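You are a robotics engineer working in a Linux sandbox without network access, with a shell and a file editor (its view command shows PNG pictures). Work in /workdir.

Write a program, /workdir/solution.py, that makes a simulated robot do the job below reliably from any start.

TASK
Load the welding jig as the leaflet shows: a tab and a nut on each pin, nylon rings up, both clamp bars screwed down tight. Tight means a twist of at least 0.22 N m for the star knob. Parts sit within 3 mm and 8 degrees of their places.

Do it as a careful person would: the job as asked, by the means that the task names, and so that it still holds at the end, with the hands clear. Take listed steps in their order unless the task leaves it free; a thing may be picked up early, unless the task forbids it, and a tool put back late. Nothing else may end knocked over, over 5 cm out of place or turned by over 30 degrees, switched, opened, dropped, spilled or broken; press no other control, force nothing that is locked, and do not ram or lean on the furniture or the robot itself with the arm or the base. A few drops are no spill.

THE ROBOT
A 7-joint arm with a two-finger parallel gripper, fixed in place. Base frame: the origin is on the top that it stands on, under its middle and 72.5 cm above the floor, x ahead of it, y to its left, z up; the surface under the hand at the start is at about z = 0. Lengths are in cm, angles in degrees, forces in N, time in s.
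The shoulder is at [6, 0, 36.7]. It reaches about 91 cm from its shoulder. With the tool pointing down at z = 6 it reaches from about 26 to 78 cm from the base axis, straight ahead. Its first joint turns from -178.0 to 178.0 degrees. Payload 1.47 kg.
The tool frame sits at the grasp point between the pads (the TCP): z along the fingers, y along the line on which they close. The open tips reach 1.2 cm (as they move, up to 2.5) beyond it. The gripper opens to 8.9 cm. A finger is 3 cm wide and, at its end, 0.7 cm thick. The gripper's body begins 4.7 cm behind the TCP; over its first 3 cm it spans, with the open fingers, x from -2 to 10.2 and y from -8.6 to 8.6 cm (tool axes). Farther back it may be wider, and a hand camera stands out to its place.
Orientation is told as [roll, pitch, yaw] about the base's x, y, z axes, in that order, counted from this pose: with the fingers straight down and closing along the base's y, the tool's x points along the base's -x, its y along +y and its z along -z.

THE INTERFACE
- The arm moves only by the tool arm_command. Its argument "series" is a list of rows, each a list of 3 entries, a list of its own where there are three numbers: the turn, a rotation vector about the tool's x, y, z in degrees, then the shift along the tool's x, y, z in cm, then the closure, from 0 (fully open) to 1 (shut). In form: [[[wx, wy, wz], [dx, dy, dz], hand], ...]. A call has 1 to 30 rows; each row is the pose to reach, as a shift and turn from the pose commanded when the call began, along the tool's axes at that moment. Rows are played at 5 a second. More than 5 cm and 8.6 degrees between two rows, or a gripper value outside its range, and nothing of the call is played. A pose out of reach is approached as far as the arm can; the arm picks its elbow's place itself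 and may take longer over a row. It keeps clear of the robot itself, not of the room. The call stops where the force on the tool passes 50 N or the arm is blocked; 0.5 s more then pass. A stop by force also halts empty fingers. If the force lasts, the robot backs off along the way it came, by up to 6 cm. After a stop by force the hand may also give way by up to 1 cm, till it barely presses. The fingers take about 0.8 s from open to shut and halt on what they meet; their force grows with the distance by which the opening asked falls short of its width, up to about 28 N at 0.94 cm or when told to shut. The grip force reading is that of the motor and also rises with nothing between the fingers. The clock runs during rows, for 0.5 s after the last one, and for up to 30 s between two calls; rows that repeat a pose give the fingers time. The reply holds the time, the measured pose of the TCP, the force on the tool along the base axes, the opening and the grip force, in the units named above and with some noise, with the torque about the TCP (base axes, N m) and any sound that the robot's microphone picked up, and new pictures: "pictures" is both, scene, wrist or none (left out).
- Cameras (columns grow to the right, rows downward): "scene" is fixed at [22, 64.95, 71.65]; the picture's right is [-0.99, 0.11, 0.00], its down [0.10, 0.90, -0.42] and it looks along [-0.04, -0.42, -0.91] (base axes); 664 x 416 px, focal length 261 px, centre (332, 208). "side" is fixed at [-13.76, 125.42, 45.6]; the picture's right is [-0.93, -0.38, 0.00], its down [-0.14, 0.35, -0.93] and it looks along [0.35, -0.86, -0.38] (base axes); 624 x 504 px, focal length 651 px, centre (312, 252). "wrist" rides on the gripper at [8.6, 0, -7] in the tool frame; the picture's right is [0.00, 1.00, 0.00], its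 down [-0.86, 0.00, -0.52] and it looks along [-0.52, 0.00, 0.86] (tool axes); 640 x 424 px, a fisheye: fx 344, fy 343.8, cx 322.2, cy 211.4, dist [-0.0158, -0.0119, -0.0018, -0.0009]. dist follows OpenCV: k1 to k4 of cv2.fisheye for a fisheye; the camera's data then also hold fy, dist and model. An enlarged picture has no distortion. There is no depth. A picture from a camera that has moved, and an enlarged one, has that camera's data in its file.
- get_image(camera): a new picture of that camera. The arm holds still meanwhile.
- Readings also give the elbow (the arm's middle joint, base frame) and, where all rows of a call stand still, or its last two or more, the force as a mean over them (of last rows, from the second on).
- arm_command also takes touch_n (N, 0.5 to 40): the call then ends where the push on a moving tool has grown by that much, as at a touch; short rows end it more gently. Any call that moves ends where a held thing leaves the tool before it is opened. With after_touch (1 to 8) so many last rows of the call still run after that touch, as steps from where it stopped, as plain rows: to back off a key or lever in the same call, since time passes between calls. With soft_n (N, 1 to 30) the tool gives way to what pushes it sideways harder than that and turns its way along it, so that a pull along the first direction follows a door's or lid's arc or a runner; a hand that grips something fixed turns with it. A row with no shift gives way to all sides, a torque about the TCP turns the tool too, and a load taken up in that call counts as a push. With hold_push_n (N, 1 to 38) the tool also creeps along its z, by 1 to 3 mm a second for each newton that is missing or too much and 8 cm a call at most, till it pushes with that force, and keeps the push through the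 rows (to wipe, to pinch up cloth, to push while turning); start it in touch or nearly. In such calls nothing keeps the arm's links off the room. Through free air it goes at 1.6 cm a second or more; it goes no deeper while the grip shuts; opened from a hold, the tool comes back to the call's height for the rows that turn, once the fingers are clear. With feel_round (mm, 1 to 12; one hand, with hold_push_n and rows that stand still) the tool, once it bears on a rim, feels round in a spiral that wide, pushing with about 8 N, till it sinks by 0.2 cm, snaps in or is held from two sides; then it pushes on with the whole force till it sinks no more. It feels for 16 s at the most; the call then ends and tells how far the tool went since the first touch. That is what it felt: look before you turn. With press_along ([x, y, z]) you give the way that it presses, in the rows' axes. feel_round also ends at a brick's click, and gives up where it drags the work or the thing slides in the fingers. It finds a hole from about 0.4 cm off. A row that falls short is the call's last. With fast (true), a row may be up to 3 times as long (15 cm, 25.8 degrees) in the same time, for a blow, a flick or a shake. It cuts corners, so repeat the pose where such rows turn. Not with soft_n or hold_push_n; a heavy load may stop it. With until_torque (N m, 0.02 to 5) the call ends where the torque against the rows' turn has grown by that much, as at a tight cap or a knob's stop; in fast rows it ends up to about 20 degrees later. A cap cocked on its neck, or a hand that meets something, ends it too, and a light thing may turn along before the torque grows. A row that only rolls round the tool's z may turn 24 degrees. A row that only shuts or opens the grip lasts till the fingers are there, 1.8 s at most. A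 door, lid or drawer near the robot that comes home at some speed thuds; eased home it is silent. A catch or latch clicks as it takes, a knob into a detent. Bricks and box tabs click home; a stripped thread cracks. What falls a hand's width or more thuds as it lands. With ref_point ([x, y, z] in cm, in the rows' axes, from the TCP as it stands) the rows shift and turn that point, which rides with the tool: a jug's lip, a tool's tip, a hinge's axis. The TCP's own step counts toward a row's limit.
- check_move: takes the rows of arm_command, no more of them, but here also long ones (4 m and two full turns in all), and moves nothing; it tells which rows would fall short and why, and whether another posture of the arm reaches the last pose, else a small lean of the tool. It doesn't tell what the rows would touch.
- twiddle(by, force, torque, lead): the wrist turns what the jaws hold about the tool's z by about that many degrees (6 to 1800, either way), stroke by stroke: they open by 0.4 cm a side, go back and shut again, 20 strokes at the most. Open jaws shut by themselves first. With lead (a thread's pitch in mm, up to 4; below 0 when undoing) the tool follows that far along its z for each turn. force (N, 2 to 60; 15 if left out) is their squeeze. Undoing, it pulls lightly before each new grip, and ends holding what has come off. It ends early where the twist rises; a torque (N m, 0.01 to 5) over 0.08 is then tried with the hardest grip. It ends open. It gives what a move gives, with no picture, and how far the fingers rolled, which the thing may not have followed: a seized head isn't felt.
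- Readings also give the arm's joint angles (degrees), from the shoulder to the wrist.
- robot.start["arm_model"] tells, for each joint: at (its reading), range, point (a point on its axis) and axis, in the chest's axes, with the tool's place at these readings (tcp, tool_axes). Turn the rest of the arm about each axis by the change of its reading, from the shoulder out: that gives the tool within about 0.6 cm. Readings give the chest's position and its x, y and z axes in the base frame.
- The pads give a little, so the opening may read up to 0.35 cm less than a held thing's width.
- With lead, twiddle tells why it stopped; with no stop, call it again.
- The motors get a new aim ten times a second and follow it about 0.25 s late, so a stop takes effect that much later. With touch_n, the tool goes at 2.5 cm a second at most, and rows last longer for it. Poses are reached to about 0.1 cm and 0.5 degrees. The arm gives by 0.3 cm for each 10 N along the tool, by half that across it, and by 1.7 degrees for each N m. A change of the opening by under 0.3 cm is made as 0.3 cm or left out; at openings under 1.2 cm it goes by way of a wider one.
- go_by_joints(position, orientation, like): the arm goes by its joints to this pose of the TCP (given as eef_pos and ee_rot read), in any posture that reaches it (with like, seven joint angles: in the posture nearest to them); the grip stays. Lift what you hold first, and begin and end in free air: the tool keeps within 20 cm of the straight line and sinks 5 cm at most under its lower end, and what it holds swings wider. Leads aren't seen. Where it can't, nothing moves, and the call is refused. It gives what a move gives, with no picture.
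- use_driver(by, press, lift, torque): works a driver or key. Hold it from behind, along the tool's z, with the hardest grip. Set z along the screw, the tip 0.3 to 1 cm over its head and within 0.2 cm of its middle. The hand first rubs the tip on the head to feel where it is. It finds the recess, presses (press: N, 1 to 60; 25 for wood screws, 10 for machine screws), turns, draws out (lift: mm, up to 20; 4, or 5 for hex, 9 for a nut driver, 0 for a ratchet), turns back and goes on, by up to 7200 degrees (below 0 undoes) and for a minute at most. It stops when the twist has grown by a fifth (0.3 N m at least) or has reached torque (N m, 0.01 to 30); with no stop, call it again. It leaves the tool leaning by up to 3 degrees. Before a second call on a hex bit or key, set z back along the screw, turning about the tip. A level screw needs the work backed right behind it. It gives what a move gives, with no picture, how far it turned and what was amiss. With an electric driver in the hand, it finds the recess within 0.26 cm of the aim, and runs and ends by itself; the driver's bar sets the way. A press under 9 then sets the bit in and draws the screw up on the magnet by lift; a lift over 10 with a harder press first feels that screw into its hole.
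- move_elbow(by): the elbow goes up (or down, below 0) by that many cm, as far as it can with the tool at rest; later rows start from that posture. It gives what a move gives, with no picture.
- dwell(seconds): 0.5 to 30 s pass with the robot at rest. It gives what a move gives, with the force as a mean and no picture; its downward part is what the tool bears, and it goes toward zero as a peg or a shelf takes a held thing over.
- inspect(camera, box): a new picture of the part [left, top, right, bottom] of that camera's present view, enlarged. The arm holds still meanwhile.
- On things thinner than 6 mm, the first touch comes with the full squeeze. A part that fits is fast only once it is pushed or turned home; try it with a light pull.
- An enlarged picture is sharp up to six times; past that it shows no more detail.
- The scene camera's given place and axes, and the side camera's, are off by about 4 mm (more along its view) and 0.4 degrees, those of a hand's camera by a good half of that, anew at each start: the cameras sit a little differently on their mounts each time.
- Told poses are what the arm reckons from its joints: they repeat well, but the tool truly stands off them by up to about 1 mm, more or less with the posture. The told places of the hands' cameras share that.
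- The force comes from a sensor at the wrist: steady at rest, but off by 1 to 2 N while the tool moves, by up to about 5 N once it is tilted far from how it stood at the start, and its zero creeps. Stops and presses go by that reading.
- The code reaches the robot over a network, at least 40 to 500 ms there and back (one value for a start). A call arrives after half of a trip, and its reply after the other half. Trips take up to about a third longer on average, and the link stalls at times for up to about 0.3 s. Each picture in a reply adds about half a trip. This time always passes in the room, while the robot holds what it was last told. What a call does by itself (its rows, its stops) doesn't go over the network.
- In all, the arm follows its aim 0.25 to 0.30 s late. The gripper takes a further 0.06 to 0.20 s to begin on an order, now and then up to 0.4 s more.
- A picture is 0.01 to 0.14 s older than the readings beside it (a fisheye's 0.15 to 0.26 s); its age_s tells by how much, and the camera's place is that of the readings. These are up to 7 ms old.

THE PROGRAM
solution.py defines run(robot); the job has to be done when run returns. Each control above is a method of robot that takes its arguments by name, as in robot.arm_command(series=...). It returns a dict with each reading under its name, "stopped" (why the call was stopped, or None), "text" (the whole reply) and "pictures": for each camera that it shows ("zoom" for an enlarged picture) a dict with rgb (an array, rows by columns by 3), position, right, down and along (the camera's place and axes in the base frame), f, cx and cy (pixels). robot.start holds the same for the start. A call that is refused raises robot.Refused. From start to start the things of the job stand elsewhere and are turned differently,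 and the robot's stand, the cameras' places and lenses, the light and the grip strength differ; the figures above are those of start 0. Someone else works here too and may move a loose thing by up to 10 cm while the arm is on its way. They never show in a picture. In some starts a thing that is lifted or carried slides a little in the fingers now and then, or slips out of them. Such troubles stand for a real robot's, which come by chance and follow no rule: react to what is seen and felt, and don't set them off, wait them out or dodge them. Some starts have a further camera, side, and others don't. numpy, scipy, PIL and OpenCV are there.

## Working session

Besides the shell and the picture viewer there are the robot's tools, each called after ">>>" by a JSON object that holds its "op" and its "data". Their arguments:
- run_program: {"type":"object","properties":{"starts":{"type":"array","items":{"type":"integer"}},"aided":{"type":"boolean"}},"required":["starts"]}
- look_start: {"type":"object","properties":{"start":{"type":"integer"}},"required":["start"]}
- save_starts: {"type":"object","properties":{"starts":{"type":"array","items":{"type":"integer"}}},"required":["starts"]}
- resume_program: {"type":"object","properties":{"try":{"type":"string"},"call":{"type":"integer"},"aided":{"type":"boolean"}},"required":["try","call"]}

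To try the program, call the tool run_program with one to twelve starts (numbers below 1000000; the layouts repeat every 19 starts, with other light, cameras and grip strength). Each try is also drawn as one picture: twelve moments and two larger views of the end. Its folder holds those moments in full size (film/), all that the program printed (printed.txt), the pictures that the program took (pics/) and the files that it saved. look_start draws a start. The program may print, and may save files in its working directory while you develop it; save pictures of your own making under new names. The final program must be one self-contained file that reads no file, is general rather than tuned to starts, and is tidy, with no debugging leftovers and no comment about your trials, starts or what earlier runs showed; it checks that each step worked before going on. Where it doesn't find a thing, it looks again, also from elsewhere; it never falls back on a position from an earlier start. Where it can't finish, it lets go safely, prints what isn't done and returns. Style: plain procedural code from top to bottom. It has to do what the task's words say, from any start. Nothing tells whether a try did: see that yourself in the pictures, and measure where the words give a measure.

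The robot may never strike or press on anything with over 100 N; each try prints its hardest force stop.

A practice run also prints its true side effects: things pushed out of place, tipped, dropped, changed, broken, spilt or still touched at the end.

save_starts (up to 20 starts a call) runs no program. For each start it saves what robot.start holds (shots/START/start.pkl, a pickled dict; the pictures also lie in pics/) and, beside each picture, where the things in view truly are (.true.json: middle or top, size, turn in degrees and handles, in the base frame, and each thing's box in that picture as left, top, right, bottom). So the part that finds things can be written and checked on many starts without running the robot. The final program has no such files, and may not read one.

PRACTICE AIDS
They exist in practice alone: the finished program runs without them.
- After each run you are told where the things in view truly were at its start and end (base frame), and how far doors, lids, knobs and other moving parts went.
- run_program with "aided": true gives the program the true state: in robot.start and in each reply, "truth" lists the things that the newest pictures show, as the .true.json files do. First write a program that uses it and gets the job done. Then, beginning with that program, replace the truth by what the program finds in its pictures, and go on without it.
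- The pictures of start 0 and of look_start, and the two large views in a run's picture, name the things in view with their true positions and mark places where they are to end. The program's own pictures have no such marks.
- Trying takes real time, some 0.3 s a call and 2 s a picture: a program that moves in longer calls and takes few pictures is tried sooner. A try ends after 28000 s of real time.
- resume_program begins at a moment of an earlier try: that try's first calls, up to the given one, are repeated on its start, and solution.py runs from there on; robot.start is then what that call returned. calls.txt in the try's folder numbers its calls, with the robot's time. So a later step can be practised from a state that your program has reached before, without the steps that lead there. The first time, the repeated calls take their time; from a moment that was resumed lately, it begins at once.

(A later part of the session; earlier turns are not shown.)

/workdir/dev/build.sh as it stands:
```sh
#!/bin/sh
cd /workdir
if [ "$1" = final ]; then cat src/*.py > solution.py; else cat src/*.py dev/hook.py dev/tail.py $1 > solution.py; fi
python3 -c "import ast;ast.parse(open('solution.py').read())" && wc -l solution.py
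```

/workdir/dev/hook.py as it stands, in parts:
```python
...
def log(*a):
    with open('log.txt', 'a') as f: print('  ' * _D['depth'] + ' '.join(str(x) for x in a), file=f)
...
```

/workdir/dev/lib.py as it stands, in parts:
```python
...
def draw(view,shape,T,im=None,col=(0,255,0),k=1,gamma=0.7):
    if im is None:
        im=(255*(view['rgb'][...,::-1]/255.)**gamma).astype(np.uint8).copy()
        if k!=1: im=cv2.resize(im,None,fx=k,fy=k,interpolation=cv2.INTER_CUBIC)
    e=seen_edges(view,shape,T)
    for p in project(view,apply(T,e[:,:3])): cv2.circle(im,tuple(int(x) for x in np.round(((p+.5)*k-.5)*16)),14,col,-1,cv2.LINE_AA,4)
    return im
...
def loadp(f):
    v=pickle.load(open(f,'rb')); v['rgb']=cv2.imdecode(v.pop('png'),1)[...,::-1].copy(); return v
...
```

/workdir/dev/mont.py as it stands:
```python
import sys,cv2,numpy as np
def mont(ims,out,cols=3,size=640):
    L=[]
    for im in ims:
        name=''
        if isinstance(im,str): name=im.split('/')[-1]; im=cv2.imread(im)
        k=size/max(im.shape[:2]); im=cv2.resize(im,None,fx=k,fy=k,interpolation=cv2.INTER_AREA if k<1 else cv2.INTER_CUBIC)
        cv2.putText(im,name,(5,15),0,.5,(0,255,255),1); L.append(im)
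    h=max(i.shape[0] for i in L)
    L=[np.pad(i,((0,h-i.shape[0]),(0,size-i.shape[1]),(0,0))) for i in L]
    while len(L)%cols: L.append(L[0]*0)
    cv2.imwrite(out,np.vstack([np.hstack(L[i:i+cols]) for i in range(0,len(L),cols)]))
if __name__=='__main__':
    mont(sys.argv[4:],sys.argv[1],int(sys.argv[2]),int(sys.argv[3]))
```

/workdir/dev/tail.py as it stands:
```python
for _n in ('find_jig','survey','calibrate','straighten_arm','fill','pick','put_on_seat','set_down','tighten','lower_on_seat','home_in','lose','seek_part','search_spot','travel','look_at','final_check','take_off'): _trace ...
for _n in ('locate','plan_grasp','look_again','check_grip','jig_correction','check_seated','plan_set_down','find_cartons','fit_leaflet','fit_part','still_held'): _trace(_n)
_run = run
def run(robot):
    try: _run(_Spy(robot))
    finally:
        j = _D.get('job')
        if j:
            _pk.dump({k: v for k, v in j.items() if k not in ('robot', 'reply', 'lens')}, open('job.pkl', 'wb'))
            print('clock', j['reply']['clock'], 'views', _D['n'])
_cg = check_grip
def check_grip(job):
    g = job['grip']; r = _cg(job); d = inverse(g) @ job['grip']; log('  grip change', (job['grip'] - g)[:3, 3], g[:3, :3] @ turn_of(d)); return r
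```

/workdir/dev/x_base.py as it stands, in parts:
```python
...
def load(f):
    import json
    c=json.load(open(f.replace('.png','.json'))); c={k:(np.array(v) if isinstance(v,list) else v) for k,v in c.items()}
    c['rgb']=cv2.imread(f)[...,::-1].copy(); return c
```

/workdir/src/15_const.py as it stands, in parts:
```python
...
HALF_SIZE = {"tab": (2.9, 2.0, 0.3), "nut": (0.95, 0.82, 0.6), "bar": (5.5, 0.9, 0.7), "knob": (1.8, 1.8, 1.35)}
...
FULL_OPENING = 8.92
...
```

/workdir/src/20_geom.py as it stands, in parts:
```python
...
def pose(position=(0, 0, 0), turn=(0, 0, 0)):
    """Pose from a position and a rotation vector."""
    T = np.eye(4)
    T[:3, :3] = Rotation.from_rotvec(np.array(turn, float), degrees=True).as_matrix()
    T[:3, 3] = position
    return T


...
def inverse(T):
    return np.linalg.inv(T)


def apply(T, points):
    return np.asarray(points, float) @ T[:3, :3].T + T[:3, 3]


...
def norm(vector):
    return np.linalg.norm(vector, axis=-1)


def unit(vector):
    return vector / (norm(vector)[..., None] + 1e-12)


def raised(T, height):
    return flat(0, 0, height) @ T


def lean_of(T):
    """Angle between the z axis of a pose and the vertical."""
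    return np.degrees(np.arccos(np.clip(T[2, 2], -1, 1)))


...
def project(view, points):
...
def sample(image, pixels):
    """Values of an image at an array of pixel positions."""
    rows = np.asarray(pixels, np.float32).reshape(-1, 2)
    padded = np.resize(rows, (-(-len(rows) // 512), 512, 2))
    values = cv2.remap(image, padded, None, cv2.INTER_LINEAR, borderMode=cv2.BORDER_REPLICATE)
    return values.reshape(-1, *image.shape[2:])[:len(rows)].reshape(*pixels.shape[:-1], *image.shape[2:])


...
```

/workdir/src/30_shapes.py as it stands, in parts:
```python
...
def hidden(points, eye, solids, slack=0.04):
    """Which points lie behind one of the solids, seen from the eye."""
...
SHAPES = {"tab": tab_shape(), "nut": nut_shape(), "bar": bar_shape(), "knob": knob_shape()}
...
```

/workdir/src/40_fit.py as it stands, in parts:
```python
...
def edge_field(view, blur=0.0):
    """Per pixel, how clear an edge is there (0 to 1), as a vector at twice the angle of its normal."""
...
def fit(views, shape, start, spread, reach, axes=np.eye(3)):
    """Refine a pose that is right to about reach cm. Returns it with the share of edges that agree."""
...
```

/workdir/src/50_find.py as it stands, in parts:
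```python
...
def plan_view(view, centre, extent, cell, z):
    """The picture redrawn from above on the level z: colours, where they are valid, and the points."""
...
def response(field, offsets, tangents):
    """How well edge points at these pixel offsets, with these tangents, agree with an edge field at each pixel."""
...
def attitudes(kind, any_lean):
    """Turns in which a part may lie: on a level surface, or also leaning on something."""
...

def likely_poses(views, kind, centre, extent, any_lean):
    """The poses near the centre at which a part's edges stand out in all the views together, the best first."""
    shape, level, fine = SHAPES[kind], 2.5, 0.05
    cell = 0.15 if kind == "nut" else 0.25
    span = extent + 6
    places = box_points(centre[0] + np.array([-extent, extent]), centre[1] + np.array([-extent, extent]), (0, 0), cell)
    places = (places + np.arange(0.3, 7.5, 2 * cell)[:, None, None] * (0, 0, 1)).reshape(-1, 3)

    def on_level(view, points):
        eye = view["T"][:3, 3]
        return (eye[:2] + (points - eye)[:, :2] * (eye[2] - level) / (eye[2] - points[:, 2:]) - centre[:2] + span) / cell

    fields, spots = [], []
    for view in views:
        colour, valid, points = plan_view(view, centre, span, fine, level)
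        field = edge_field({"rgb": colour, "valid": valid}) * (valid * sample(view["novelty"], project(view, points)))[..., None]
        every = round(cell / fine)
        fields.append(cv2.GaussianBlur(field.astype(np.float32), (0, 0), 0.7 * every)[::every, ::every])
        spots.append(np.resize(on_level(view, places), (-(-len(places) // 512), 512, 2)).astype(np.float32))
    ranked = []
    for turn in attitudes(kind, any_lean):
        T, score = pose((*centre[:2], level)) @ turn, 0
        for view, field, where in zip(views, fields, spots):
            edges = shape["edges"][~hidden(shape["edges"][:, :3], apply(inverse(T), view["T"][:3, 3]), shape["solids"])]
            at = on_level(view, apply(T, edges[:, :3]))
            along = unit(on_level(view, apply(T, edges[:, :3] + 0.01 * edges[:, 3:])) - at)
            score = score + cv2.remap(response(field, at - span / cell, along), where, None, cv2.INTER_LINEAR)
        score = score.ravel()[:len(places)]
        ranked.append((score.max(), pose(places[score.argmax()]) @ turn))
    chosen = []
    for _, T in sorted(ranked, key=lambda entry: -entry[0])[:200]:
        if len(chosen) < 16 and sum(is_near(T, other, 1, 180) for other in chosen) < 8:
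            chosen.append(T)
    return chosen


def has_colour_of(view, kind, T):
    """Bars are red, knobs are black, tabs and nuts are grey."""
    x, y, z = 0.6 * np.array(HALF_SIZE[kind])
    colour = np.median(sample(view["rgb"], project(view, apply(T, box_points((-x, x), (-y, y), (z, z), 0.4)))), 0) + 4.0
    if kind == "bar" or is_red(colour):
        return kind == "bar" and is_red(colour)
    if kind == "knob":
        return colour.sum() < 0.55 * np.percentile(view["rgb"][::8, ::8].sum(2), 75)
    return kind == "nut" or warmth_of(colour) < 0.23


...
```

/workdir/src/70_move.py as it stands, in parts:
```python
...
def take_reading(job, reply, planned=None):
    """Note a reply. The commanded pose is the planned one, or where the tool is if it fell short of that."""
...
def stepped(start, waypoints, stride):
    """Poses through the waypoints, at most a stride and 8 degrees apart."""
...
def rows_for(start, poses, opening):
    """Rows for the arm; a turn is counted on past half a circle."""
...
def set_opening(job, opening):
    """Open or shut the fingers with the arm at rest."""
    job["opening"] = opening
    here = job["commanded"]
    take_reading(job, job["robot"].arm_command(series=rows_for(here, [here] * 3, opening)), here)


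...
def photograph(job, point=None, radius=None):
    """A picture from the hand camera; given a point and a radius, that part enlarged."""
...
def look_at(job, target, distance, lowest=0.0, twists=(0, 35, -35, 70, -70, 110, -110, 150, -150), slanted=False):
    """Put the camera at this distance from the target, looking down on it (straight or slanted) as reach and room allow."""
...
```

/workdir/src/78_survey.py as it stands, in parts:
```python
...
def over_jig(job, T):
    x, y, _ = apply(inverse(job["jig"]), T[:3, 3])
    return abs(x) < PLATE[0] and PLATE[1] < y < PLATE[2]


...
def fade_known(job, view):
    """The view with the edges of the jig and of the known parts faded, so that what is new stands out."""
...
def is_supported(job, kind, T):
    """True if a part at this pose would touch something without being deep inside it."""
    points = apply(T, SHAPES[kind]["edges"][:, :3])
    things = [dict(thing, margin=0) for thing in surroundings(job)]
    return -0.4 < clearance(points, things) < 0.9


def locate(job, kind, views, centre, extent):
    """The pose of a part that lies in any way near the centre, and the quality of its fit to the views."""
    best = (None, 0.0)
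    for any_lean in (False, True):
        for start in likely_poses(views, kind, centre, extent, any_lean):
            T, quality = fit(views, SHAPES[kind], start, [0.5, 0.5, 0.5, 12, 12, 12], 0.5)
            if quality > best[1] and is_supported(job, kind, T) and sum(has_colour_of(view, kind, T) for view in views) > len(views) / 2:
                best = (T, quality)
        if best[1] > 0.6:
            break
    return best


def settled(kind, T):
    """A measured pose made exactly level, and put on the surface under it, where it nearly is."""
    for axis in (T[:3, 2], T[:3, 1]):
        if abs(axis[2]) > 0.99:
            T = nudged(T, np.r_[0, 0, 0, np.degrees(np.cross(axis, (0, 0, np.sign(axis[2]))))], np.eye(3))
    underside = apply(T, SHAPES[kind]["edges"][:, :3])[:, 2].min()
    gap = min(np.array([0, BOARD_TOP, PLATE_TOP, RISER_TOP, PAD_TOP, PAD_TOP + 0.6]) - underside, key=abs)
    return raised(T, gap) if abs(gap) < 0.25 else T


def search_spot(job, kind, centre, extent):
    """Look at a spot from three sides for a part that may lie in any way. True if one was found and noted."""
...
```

```bash
cd /workdir && cat > tmp/t.py <<'E'
exec(open('dev/lib.py').read())
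run='014_start10'
job=pickle.load(open(f'runs/{run}/job.pkl','rb')); job['held']=None
job['parts']=[p for p in job['parts'] if p['seated'] or p['kind']!='nut']
V=[fade_known(job,loadp(f'runs/{run}/v{n:03d}.pkl')) for n in (51,52,53)]
px=[(395,251),(335,370),(250,243)]
A=[];b=[]
for v,p in zip(V,px):
    k=v['rgb'].shape[0]/640; print(v['rgb'].shape,v['f'])
    d=unit(v['T'][:3,:3]@np.r_[(np.array(p)*k-v['centre'])/v['f'],1]); M=np.eye(3)-np.outer(d,d); A.append(M); b.append(M@v['T'][:3,3])
    print(v['T'][:3,3]+d*(0.8-v['T'][2,3])/d[2])
c=np.linalg.lstsq(np.vstack(A),np.concatenate(b),rcond=None)[0]; print(c)
ims=[]
for ext in (11,2):
  for anyl in (False,True):
    P=likely_poses(V,'nut',c if ext==2 else np.array([22.41,-11.63,2]),ext,anyl)
    R=[fit(V,SHAPES['nut'],T,[0.5,0.5,0.5,12,12,12],0.5) for T in P]
    print(ext,anyl,[(T[:3,3].round(1).tolist(),round(lean_of(T)),round(q,2)) for T,q in R][:16])
T,q=max(R,key=lambda r:r[1])
for v in V:
    im=draw(v,SHAPES['nut'],T,k=6); x,y=(project(v,c)*6).astype(int); ims.append(im[y-200:y+200,x-200:x+200])
for v in V:
    im=draw(v,SHAPES['nut'],raised(T,50),k=6); x,y=(project(v,c)*6).astype(int); ims.append(im[y-200:y+200,x-200:x+200])
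mont(ims,'tmp/a.png',3,500)
E
timeout 300 python3 tmp/t.py
```

```text
(640, 640, 3) [424.7 424.7]
[ 22.11 -17.09   0.8 ]
(640, 640, 3) [427.7 427.7]
[ 22.02 -17.08   0.8 ]
(640, 640, 3) [424.7 424.7]
[ 22.15 -17.16   0.8 ]
[ 22.09 -17.11   0.81]
11 False [([23.8, -1.4, 3.8], 97, 0.17), ([23.6, -0.8, 3.4], 59, 0.3), ([12.5, -0.8, 1.1], 111, 0.32), ([24.3, -1.1, 3.9], 120, 0.23), ([12.7, -0.8, 1.4], 110, 0.29), ([23.6, -0.3, 2.6], 121, 0.49), ([31.4, -17.0, -0.2], 98, 0.38), ([24.9, -1.4, 4.2], 58, 0.27), ([13.8, -1.9, 3.5], 94, 0.12), ([21.9, -17.0, 0.4], 172, 0.25), ([21.9, -17.4, 0.1], 164, 0.22), ([29.7, -1.7, 0.9], 0, 0.0), ([26.0, -0.8, 3.3], 58, 0.34), ([29.7, -1.7, 0.9], 0, 0.0), ([22.1, -17.1, 0.3], 172, 0.24), ([22.0, -17.4, 0.5], 17, 0.27)]
11 True [([25.0, -1.8, 5.0], 123, 0.32), ([24.6, -1.7, 4.8], 123, 0.31), ([24.1, -1.9, 5.1], 123, 0.32), ([24.9, -0.8, 3.3], 58, 0.31), ([24.9, -0.8, 3.3], 59, 0.3), ([25.1, -0.8, 3.3], 58, 0.3), ([12.6, -0.8, 1.4], 111, 0.29), ([12.6, -0.8, 1.3], 111, 0.31), ([23.4, -0.2, 2.5], 122, 0.53), ([15.9, -3.2, 6.2], 67, 0.19), ([12.7, -0.9, 1.5], 111, 0.32), ([13.4, -1.5, -0.1], 73, 0.21), ([24.7, -1.8, 5.0], 123, 0.3), ([24.8, -1.9, 5.1], 123, 0.3), ([25.1, -1.8, 5.0], 124, 0.32), ([14.0, -0.9, 1.3], 81, 0.11)]
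2 False [([21.9, -17.1, 0.6], 166, 0.25), ([21.9, -17.1, 0.4], 177, 0.24), ([22.0, -17.5, 0.1], 159, 0.26), ([22.0, -17.0, 0.7], 7, 0.26), ([22.0, -17.4, 0.5], 19, 0.27), ([22.0, -17.1, 0.8], 1, 0.26), ([22.1, -17.1, 0.9], 91, 0.44), ([22.0, -17.3, 0.7], 84, 0.37), ([22.6, -18.7, 0.8], 90, 0.16), ([22.3, -18.9, 0.7], 90, 0.15), ([23.3, -18.4, -0.5], 92, 0.16), ([22.2, -15.7, 3.4], 93, 0.16), ([22.4, -15.6, 3.2], 84, 0.17)]
2 True [([21.9, -17.1, 0.6], 166, 0.25), ([21.9, -17.1, 0.6], 166, 0.25), ([21.9, -17.1, 0.6], 166, 0.25), ([22.0, -17.3, 0.5], 142, 0.27), ([21.9, -16.8, 0.7], 168, 0.26), ([21.9, -16.8, 0.5], 169, 0.27), ([22.0, -17.2, 0.6], 146, 0.28), ([22.0, -17.2, 0.5], 153, 0.28), ([22.0, -17.1, 0.8], 1, 0.26), ([22.0, -17.4, 0.4], 24, 0.29)]
```

View /workdir/tmp/a.png

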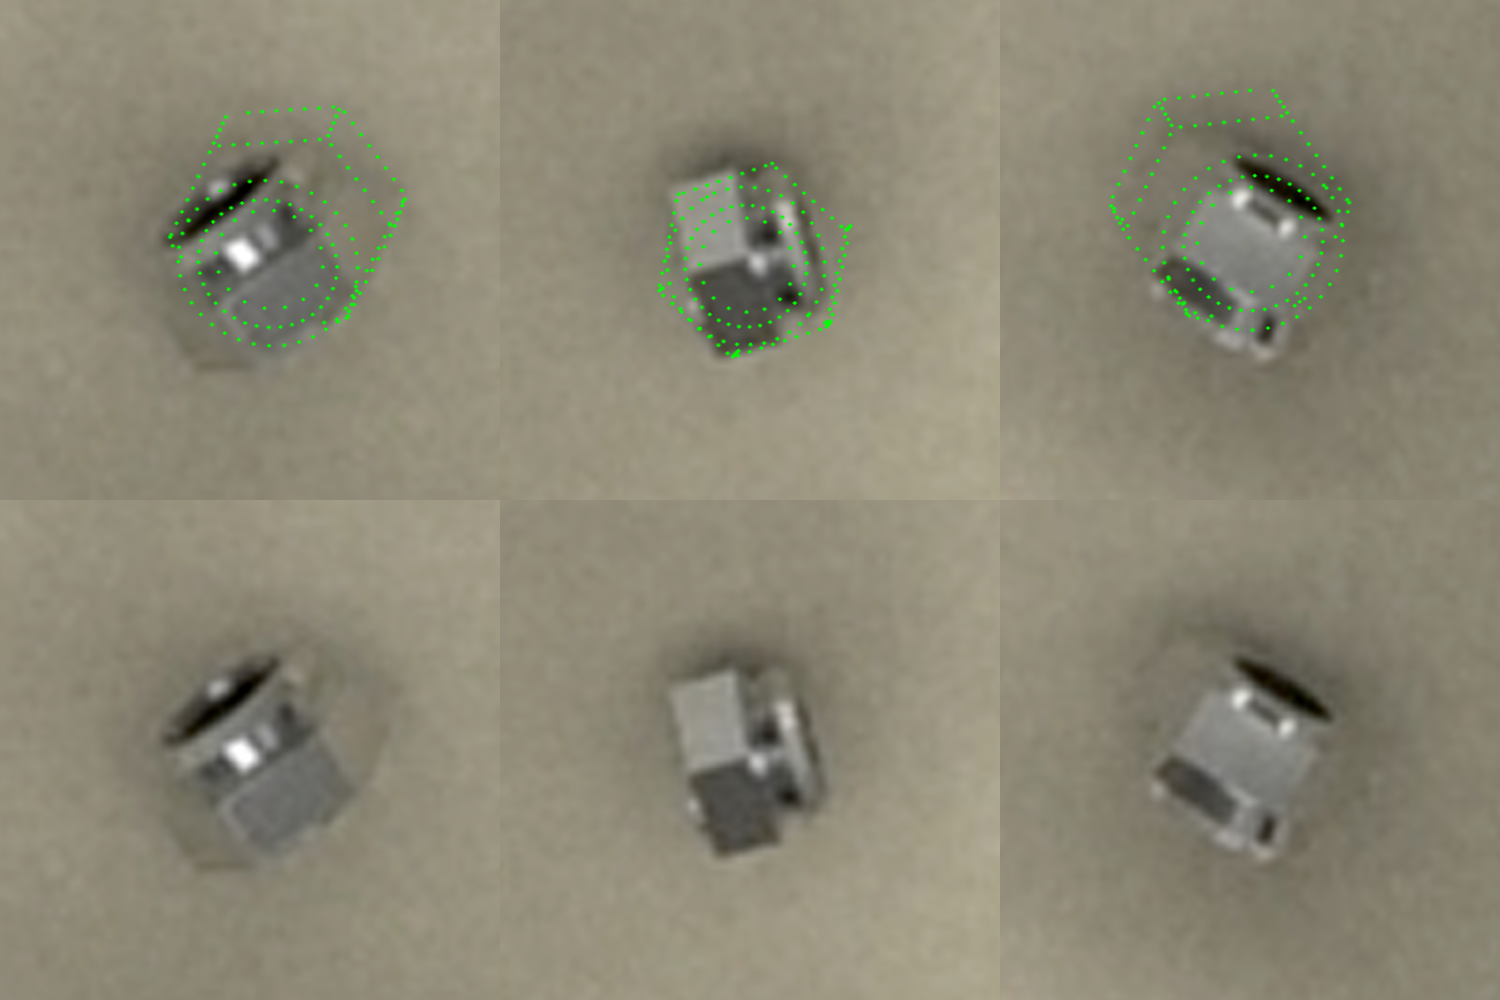

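```bash
cd /workdir && python3 - <<'E'
import re
p='src/50_find.py'; s=open(p).read()
a=s.index('def likely_poses'); b=s.index('def has_colour_of')
s=s[:a]+'''def likely_poses(views, kind, centre, extent, any_lean):
    """The poses near the centre at which a part's edges stand out in all the views together, the best first."""
    shape, level, fine = SHAPES[kind], 2.5, 0.05
    cell = 0.15 if kind == "nut" else 0.25
    span = extent + 6
    ticks = np.arange(-extent, extent + cell / 2, cell)
    places = np.stack(np.meshgrid(centre[0] + ticks, centre[1] + ticks, np.arange(0.3, 7.5, 2 * cell)), -1)

    def on_level(view, points):
        eye = view["T"][:3, 3]
        return (eye[:2] + (points - eye)[..., :2] * (eye[2] - level) / (eye[2] - points[..., 2:]) - centre[:2] + span) / cell

    fields, spots = [], []
    for view in views:
        colour, valid, points = plan_view(view, centre, span, fine, level)
        field = edge_field({"rgb": colour, "valid": valid}) * (valid * sample(view["novelty"], project(view, points)))[..., None]
        every = round(cell / fine)
        fields.append(cv2.GaussianBlur(field.astype(np.float32), (0, 0), 0.7 * every)[::every, ::every])
        spots.append(on_level(view, places).astype(np.float32).reshape(len(ticks), -1, 2))
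    ranked = []
    for turn in attitudes(kind, any_lean):
        T, score = pose((*centre[:2], level)) @ turn, 0
        for view, field, where in zip(views, fields, spots):
            edges = shape["edges"][~hidden(shape["edges"][:, :3], apply(inverse(T), view["T"][:3, 3]), shape["solids"])]
            at = on_level(view, apply(T, edges[:, :3]))
            along = unit(on_level(view, apply(T, edges[:, :3] + 0.01 * edges[:, 3:])) - at)
            score = score + cv2.remap(response(field, at - span / cell, along), where, None, cv2.INTER_LINEAR)
        score = score.reshape(places.shape[:3])
        best = score.max(2)
        peaks = np.argwhere(best == ndimage.maximum_filter(best, round(2.5 / cell)))
        for i, j in sorted(peaks, key=lambda peak: -best[tuple(peak)])[:12]:
            ranked.append((best[i, j], pose(places[i, j, score[i, j].argmax()]) @ turn))
    return [T for _, T in sorted(ranked, key=lambda entry: -entry[0])]


'''+s[b:]
open(p,'w').write(s)
p='src/78_survey.py'; s=open(p).read()
a=s.index('def locate'); b=s.index('def settled')
s=s[:a]+'''def locate(job, kind, views, centre, extent):
    """The pose of a part that lies in any way near the centre, and the quality of its fit to the views."""
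    best = (None, 0.0)
    for any_lean in (False, True):
        starts = (T for T in likely_poses(views, kind, centre, extent, any_lean)[:300] if is_supported(job, kind, T))
        for start in itertools.islice(starts, 24):
            T, quality = fit(views, SHAPES[kind], start, [0.5, 0.5, 0.5, 12, 12, 12], 0.4)
            if quality > best[1] and is_supported(job, kind, T) and sum(has_colour_of(view, kind, T) for view in views) > len(views) / 2:
                best = (T, quality)
        if best[1] > 0.65:
            break
    return best


def views_round(job, centre, extent):
    """Pictures of a spot from three sides."""
    views = []
    for twists in ((0, 20, -20), (110, 80, 50, 30), (-110, -80, -50, -30)):
        if look_at(job, centre, 14 + 1.2 * extent, 10, twists, slanted=True):
            views.append(fade_known(job, photograph(job, centre, extent + 2)))
    return views


'''+s[b:]
open(p,'w').write(s)
E
cat > dev/inject.py <<'E'
# practice drops (development only)
import random as _rnd
_I={'n':0,'dropped':set()}
_follow=follow
def follow(job, waypoints, stride=4.5, **o):
    if job['held'] is not None and stride==2.5 and _I.get('armed'):
        _I['armed']=False
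        poses=stepped(job['commanded'],waypoints,stride)
        over=[i for i,T in enumerate(poses) if over_jig(job,T@job['grip'])]
        u=_I['rng'].random()
        k=_I['rng'].choice(over) if over and u<0.7 else _I['rng'].randrange(len(poses))
        if k>2: _follow(job,poses[:k-1],stride)
        part=poses[max(0,k-1):k+1]; part=stepped(job['commanded'],part,stride); w=job['width']
        rows=rows_for(job['commanded'],part+[part[-1]]*3,w+0.9)
        take_reading(job,job['robot'].arm_command(series=rows),part[-1]); set_opening(job,0)
        log('INJECTED DROP',job['held']['kind'],apply(inverse(job['jig']),(job['tool']@job['grip'])[:3,3]))
        return False
    return _follow(job,waypoints,stride,**o)
_fill=fill
def fill(job,kind,seat):
    _I.setdefault('rng',_rnd.Random(int(abs(job['jig'][0,3])*1000)+SEED))
    _I['armed']=_I['rng'].random()<RATE[kind]
    return _fill(job,kind,seat)
def tighten(job,knob,seat): return True
def true_loose(job,kind):
    r=job['robot'].get_image(camera='wrist'); L=r['truth']; L=L['things'] if isinstance(L,dict) else L
    if isinstance(L,dict): L=sum((v['things'] if isinstance(v,dict) else v for v in L.values()),[])
    L=[t for t in L if t['name'].endswith(kind)]
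    return [t for t in L if all(norm(np.array(t['centre'])-p['T'][:3,3])>0.7 for p in job['parts'] if p['kind']==kind)]
E
cat > dev/collect.py <<'E'
def seek_part(job,kind,near):
    job['opening']=FULL_OPENING; _I['n']+=1
    c=np.r_[near[:2],2.0]; wide=views_round(job,c,11)
    L=true_loose(job,kind)
    for tw in (0,90,-90):
        if not L and look_at(job,c,40,12,[tw,tw/2]): L=true_loose(job,kind)
    log('TRUTH',kind,L)
    if not L: return False
    t=np.array(L[0]['centre']); cc=t+np.array([_I['rng'].uniform(-.6,.6),_I['rng'].uniform(-.6,.6),0])
    ext=norm(HALF_SIZE[kind])
    close=views_round(job,cc,ext)
    _pk.dump({'job':{k: v for k, v in job.items() if k not in ('robot', 'reply', 'lens')},'kind':kind,'near':c,'truth':L[0],'wide':[v['id'] for v in wide],'close':[v['id'] for v in close],'cc':cc},open('case%02d.pkl'%_I['n'],'wb'))
    T,q=locate(job,kind,close,cc,1.5) if len(close)>1 else (None,0)
    log('CASE',_I['n'],kind,'true(jig)',apply(inverse(job['jig']),t),'rolled %.1f'%norm((t-c)[:2]),'found',None if T is None else (T[:3,3]-t,round(lean_of(T))),'q %.2f'%q)
    if T is None: return False
    job["parts"].append({"kind": kind, "T": settled(kind, T), "seated": False, "quality": q})
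    return True
E
(echo "SEED=1; RATE={'tab':0.5,'nut':1,'bar':1,'knob':1}"; cat dev/inject.py dev/collect.py) > tmp/x.py; dev/build.sh tmp/x.py
python3 - <<'E'
import pickle,json,glob
print(json.load(open(glob.glob('/workdir/shots/0/pics/*wrist*.true.json')[0]))['things'][:1])
E
grep -n "truth" -r runs/014_start1/calls.txt | head -2; ls runs/014_start1 | grep -v "^v"
```

```text
1695 solution.py
[{'name': 'strap tab', 'centre': [12.2, 75.1, 2.3], 'size': [5.8, 4.0, 0.6], 'yaw': 17.0, 'tilt': 0, 'foot_top_z': [2.0, 2.6], 'box': [493, 220, 519, 259]}]
calls.txt
film
film.png
job.pkl
log.txt
pics
printed.txt
solution.py
```

>>> {"op": "run_program", "data": {"starts": [6,9,12,13,14,15,16,17], "aided": true}}

```text
start 6: the program ran to its end; ended at 799 s after 465 calls; force stops 0; side effects: none; picture: runs/015_start6/film.png
truly, at the start (base frame, cm): strap tab middle [68.9, 30.2, 2.3], turned -31.0 degrees; nylon insert nut middle [47.9, 1.2, 0.6], turned -23.0 degrees; strap tab middle [76.6, 25.2, 2.3], turned -36.0 degrees; nylon insert nut middle [35.4, 15.0, 0.6], turned -170.0 degrees; strap tab middle [64.5, 23.6, 2.3], turned -34.0 degrees; nylon insert nut middle [51.5, -2.7, 0.6], turned 66.0 degrees; strap tab middle [72.2, 18.5, 2.3], turned -30.0 degrees; nylon insert nut middle [23.8, -10.0, 0.6], turned 115.0 degrees; clamp bar middle [18.6, -21.4, 0.7], turned 43.0 degrees; clamp bar middle [33.8, -18.6, 0.7], turned -152.0 degrees; star knob middle [27.0, -28.1, 1.4], turned -43.0 degrees; star knob middle [39.0, -7.1, 1.4], turned 37.0 degrees; leaflet middle [61.2, -14.0, 13.3], turned -141.0 degrees
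truly, at the end (base frame, cm): strap tab middle [38.2, 3.6, 3.1], turned -45.0 degrees; nylon insert nut middle [50.2, 15.6, 4.0], turned -12.0 degrees; strap tab middle [32.5, -2.1, 3.1], turned 135.0 degrees; nylon insert nut middle [44.6, 9.9, 4.0], turned 165.0 degrees; strap tab middle [50.2, 15.6, 3.1], turned -45.0 degrees; nylon insert nut middle [38.2, 3.6, 4.0], turned 45.0 degrees; strap tab middle [44.5, 9.9, 3.1], turned -45.0 degrees; nylon insert nut middle [32.6, -2.1, 4.0], turned 165.0 degrees; clamp bar middle [48.8, 11.4, 4.1], turned -135.0 degrees; clamp bar middle [40.3, -17.8, 0.7], turned -134.0 degrees; star knob middle [27.0, -28.1, 1.4], turned -43.0 degrees; star knob middle [39.0, -7.1, 1.4], turned 37.0 degrees; leaflet middle [61.4, -14.2, 13.3], turned -140.0 degrees; parts board middle [70.5, 24.4, 1.0], turned -123.0 degrees
Not done: the bar at 8.5 cm along the jig isn't in place.
clock 798.9 views 98

start 9: the program ran to its end; ended at 279 s after 194 calls; force stops 0; side effects: none; picture: runs/015_start9/film.png
truly, at the start (base frame, cm): strap tab middle [25.3, 68.5, 2.3], turned 0.0 degrees; nylon insert nut middle [32.3, 14.5, 0.6], turned -2.0 degrees; strap tab middle [34.5, 68.2, 2.3], turned -5.0 degrees; nylon insert nut middle [39.5, 22.3, 0.6], turned 46.0 degrees; strap tab middle [24.9, 60.5, 2.3], turned -3.0 degrees; nylon insert nut middle [11.4, 37.4, 0.6], turned -36.0 degrees; strap tab middle [34.1, 60.2, 2.3], turned 1.0 degrees; nylon insert nut middle [34.3, 27.2, 0.6], turned -41.0 degrees; clamp bar middle [21.8, 0.1, 0.7], turned -110.0 degrees; clamp bar middle [34.1, 4.6, 0.7], turned 103.0 degrees; star knob middle [45.1, 0.3, 1.4], turned -37.0 degrees; star knob middle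 [39.2, 35.1, 1.4], turned 132.0 degrees; leaflet middle [55.3, 33.4, 13.3], turned -84.0 degrees; parts board middle [29.7, 64.4, 1.0], turned -92.0 degrees
truly, at the end (base frame, cm): 
Not done: the tab at 4.5 cm along the jig isn't in place.
clock 279.1 views 40

start 12: the program ran to its end; ended at 1237 s after 1277 calls; force stops 0; side effects: wj bar1 is still touched; picture: runs/015_start12/film.png
truly, at the start (base frame, cm): strap tab middle [65.0, 46.2, 2.3], turned -27.0 degrees; nylon insert nut middle [35.2, 20.4, 0.6], turned -33.0 degrees; strap tab middle [73.1, 41.8, 2.3], turned -32.0 degrees; nylon insert nut middle [36.7, -15.4, 0.6], turned 14.0 degrees; strap tab middle [61.2, 39.2, 2.3], turned -30.0 degrees; nylon insert nut middle [40.6, -17.5, 0.6], turned -82.0 degrees; strap tab middle [69.2, 34.8, 2.3], turned -26.0 degrees; nylon insert nut middle [32.4, 6.8, 0.6], turned 123.0 degrees; clamp bar middle [18.8, -5.8, 0.7], turned -82.0 degrees; clamp bar middle [26.9, 1.1, 0.7], turned 136.0 degrees; star knob middle [58.8, 11.8, 1.4], turned 36.0 degrees; star knob middle [35.7, 0.0, 1.4], turned 175.0 degrees; leaflet middle [70.3, 1.7, 13.3], turned -141.0 degrees; carton of torch cups middle [42.8, -32.9, 4.5], turned -139.0 degrees
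truly, at the end (base frame, cm): strap tab middle [45.2, 17.8, 3.1], turned -45.0 degrees; nylon insert nut middle [57.3, 29.8, 4.0], turned 165.0 degrees; strap tab middle [39.6, 12.1, 3.1], turned -49.0 degrees; nylon insert nut middle [45.3, 17.7, 4.0], turned 104.0 degrees; strap tab middle [57.3, 29.7, 3.1], turned -45.0 degrees; nylon insert nut middle [39.7, 12.0, 4.0], turned 44.0 degrees; strap tab middle [51.6, 24.0, 3.1], turned -43.0 degrees; nylon insert nut middle [51.6, 24.0, 4.0], turned 165.0 degrees; clamp bar middle [18.8, -5.8, 0.7], turned -82.0 degrees; clamp bar middle [48.8, 2.5, 41.3], turned -177.0 degrees; star knob middle [58.8, 11.8, 1.4], turned 36.0 degrees; star knob middle [35.7, 0.0, 1.4], turned 175.0 degrees; leaflet middle [70.3, 1.7, 13.3], turned -141.0 degrees
Not done: the bar at -8.5 cm along the jig isn't in place.
clock 1237.1 views 90

start 13: the program ran to its end; ended at 1236 s after 673 calls; force stops 1, the hardest at 50 N; side effects: none; picture: runs/015_start13/film.png
truly, at the start (base frame, cm): strap tab middle [59.7, 47.5, 2.3], turned -22.0 degrees; nylon insert nut middle [38.3, -5.4, 0.6], turned -43.0 degrees; strap tab middle [68.2, 43.8, 2.3], turned -27.0 degrees; nylon insert nut middle [38.6, 23.4, 0.6], turned -47.0 degrees; strap tab middle [56.5, 40.1, 2.3], turned -25.0 degrees; nylon insert nut middle [44.6, -5.0, 0.6], turned 153.0 degrees; strap tab middle [65.0, 36.4, 2.3], turned -21.0 degrees; nylon insert nut middle [17.7, -21.5, 0.6], turned 41.0 degrees; clamp bar middle [21.2, -1.3, 0.7], turned -159.0 degrees; clamp bar middle [56.3, 6.2, 0.7], turned -133.0 degrees; star knob middle [31.8, -5.3, 1.4], turned 129.0 degrees; star knob middle [34.6, -23.7, 1.4], turned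 146.0 degrees; leaflet middle [67.3, -5.4, 13.3], turned -137.0 degrees; carton of torch cups middle [42.8, -39.9, 4.5], turned -139.0 degrees
truly, at the end (base frame, cm): strap tab middle [45.2, 10.6, 3.1], turned -45.0 degrees; nylon insert nut middle [39.6, 4.9, 4.0], turned -15.0 degrees; strap tab middle [39.5, 5.0, 3.1], turned 135.0 degrees; nylon insert nut middle [57.3, 22.6, 4.0], turned -74.0 degrees; strap tab middle [51.6, 17.0, 3.1], turned -45.0 degrees; nylon insert nut middle [51.7, 17.0, 4.0], turned -75.0 degrees; strap tab middle [57.3, 22.6, 3.1], turned -44.0 degrees; nylon insert nut middle [45.3, 10.6, 4.0], turned 106.0 degrees; clamp bar middle [43.9, 6.3, 4.1], turned -135.0 degrees; clamp bar middle [55.9, 18.3, 4.1], turned 45.0 degrees; star knob middle [48.7, -6.3, 1.4], turned -80.0 degrees; star knob middle [55.9, 18.4, 6.9], turned -135.0 degrees; leaflet middle [67.3, -5.4, 13.3], turned -137.0 degrees; parts board middle [62.4, 41.9, 1.0], turned -114.0 degrees
Not done: the knob at 8.5 cm along the jig isn't in place.
clock 1236.0 views 145

start 14: the program ran to its end; ended at 975 s after 624 calls; force stops 0; side effects: none; picture: runs/015_start14/film.png
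truly, at the start (base frame, cm): strap tab middle [5.4, 23.8, 2.3], turned 89.0 degrees; nylon insert nut middle [71.6, 19.0, 0.6], turned -4.0 degrees; strap tab middle [5.9, 33.0, 2.3], turned 84.0 degrees; nylon insert nut middle [29.6, 13.9, 0.6], turned 108.0 degrees; strap tab middle [13.4, 23.4, 2.3], turned 86.0 degrees; nylon insert nut middle [41.5, 35.7, 0.6], turned -39.0 degrees; strap tab middle [13.9, 32.6, 2.3], turned 90.0 degrees; nylon insert nut middle [80.3, 28.1, 0.6], turned -38.0 degrees; clamp bar middle [60.7, 30.9, 0.7], turned 4.0 degrees; clamp bar middle [74.5, 11.9, 0.7], turned -148.0 degrees; star knob middle [47.8, 35.9, 1.4], turned -19.0 degrees; star knob middle [54.2, 36.2, 1.4], turned 49.0 degrees
truly, at the end (base frame, cm): 
Not done: the knob at 8.5 cm along the jig isn't in place.
clock 975.4 views 130

start 15: the program ran to its end; ended at 279 s after 171 calls; force stops 0; side effects: none; picture: runs/015_start15/film.png
truly, at the start (base frame, cm): strap tab middle [13.5, 78.0, 2.3], turned -33.0 degrees; nylon insert nut middle [29.0, 13.9, 0.6], turned -160.0 degrees; strap tab middle [21.0, 72.6, 2.3], turned -38.0 degrees; nylon insert nut middle [35.9, 16.1, 0.6], turned 112.0 degrees; strap tab middle [8.8, 71.4, 2.3], turned -36.0 degrees; nylon insert nut middle [39.7, 44.7, 0.6], turned 142.0 degrees; strap tab middle [16.3, 66.1, 2.3], turned -32.0 degrees; nylon insert nut middle [33.7, 23.0, 0.6], turned 52.0 degrees; clamp bar middle [4.9, 35.6, 0.7], turned -149.0 degrees; clamp bar middle [38.8, 0.9, 0.7], turned -4.0 degrees; star knob middle [31.8, 7.3, 1.4], turned -143.0 degrees; star knob middle [19.6, 4.6, 1.4], turned 51.0 degrees; leaflet middle [53.2, 38.8, 13.3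], turned -89.0 degrees
truly, at the end (base frame, cm): strap tab middle [24.5, 43.5, 3.1], turned 0.0 degrees; nylon insert nut middle [29.0, 13.9, 0.6], turned -160.0 degrees; strap tab middle [24.5, 51.5, 3.1], turned 1.0 degrees; nylon insert nut middle [35.9, 16.1, 0.6], turned 112.0 degrees; strap tab middle [8.8, 71.4, 2.3], turned -36.0 degrees; nylon insert nut middle [39.7, 44.7, 0.6], turned 142.0 degrees; strap tab middle [16.5, 65.5, 2.3], turned -31.0 degrees; nylon insert nut middle [33.7, 23.0, 0.6], turned 52.0 degrees; clamp bar middle [4.9, 35.6, 0.7], turned -149.0 degrees; clamp bar middle [38.8, 0.9, 0.7], turned -4.0 degrees; star knob middle [31.8, 7.3, 1.4], turned -143.0 degrees; star knob middle [19.6, 4.6, 1.4], turned 51.0 degrees; leaflet middle [53.2, 38.8, 13.3], turned -89.0 degrees; parts board middle [14.9, 72.0, 1.0], turned -125.0 degrees
Not done: the tab at 4.5 cm along the jig isn't in place.
clock 278.5 views 42

start 16: the program ran to its end; ended at 917 s after 588 calls; force stops 0; side effects: none; picture: runs/015_start16/film.png
truly, at the start (base frame, cm): strap tab middle [72.5, 47.4, 2.3], turned -70.0 degrees; nylon insert nut middle [48.8, 31.9, 0.6], turned -147.0 degrees; strap tab middle [75.3, 38.6, 2.3], turned -75.0 degrees; nylon insert nut middle [55.7, 3.2, 0.6], turned 180.0 degrees; strap tab middle [64.9, 45.0, 2.3], turned -73.0 degrees; nylon insert nut middle [29.8, 9.5, 0.6], turned -159.0 degrees; strap tab middle [67.7, 36.2, 2.3], turned -69.0 degrees; nylon insert nut middle [43.8, -2.9, 0.6], turned 72.0 degrees; clamp bar middle [36.4, 28.9, 0.7], turned 10.0 degrees; clamp bar middle [39.5, -20.9, 0.7], turned 34.0 degrees; star knob middle [23.9, 0.6, 1.4], turned 173.0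 degrees; star knob middle [45.2, -12.0, 1.4], turned -26.0 degrees; leaflet middle [74.5, -1.1, 13.3], turned -145.0 degrees
truly, at the end (base frame, cm): strap tab middle [67.7, 45.1, 1.8], turned -74.0 degrees; nylon insert nut middle [48.8, 31.9, 0.6], turned -147.0 degrees; strap tab middle [48.8, 14.2, 3.1], turned -45.0 degrees; nylon insert nut middle [55.7, 3.2, 0.6], turned 180.0 degrees; strap tab middle [55.1, 20.5, 3.1], turned -45.0 degrees; nylon insert nut middle [29.8, 9.5, 0.6], turned -159.0 degrees; strap tab middle [60.8, 26.2, 3.1], turned -46.0 degrees; nylon insert nut middle [43.8, -2.9, 0.6], turned 72.0 degrees; clamp bar middle [36.4, 28.9, 0.7], turned 10.0 degrees; clamp bar middle [39.5, -20.9, 0.7], turned 34.0 degrees; star knob middle [23.9, 0.6, 1.4], turned 173.0 degrees; star knob middle [45.2, -12.0, 1.4], turned -26.0 degrees; parts board middle [70.1, 41.8, 1.0], turned -162.0 degrees
Not done: the tab at 12.5 cm along the jig isn't in place.
clock 916.7 views 128

start 17: the program ran to its end; ended at 372 s after 227 calls; force stops 0; side effects: none; picture: runs/015_start17/film.png
truly, at the start (base frame, cm): strap tab middle [75.8, -12.1, 2.3], turned -81.0 degrees; nylon insert nut middle [13.2, -27.6, 0.6], turned -171.0 degrees; strap tab middle [76.9, -21.2, 2.3], turned -86.0 degrees; nylon insert nut middle [7.6, -19.4, 0.6], turned -15.0 degrees; strap tab middle [67.8, -13.0, 2.3], turned -84.0 degrees; nylon insert nut middle [6.1, -36.5, 0.6], turned 89.0 degrees; strap tab middle [69.0, -22.2, 2.3], turned -80.0 degrees; nylon insert nut middle [52.2, -29.3, 0.6], turned 84.0 degrees; clamp bar middle [29.7, -29.7, 0.7], turned -178.0 degrees; clamp bar middle [16.4, -37.2, 0.7], turned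 134.0 degrees; star knob middle [38.7, -7.5, 1.4], turned -114.0 degrees; star knob middle [17.3, -19.7, 1.4], turned 34.0 degrees; leaflet middle [44.4, -45.2, 13.3], turned 178.0 degrees; carton of torch cups middle [2.0, -53.5, 4.5], turned 176.0 degrees
truly, at the end (base frame, cm): 
Not done: the tab at 12.5 cm along the jig isn't in place.
clock 372.1 views 48
```

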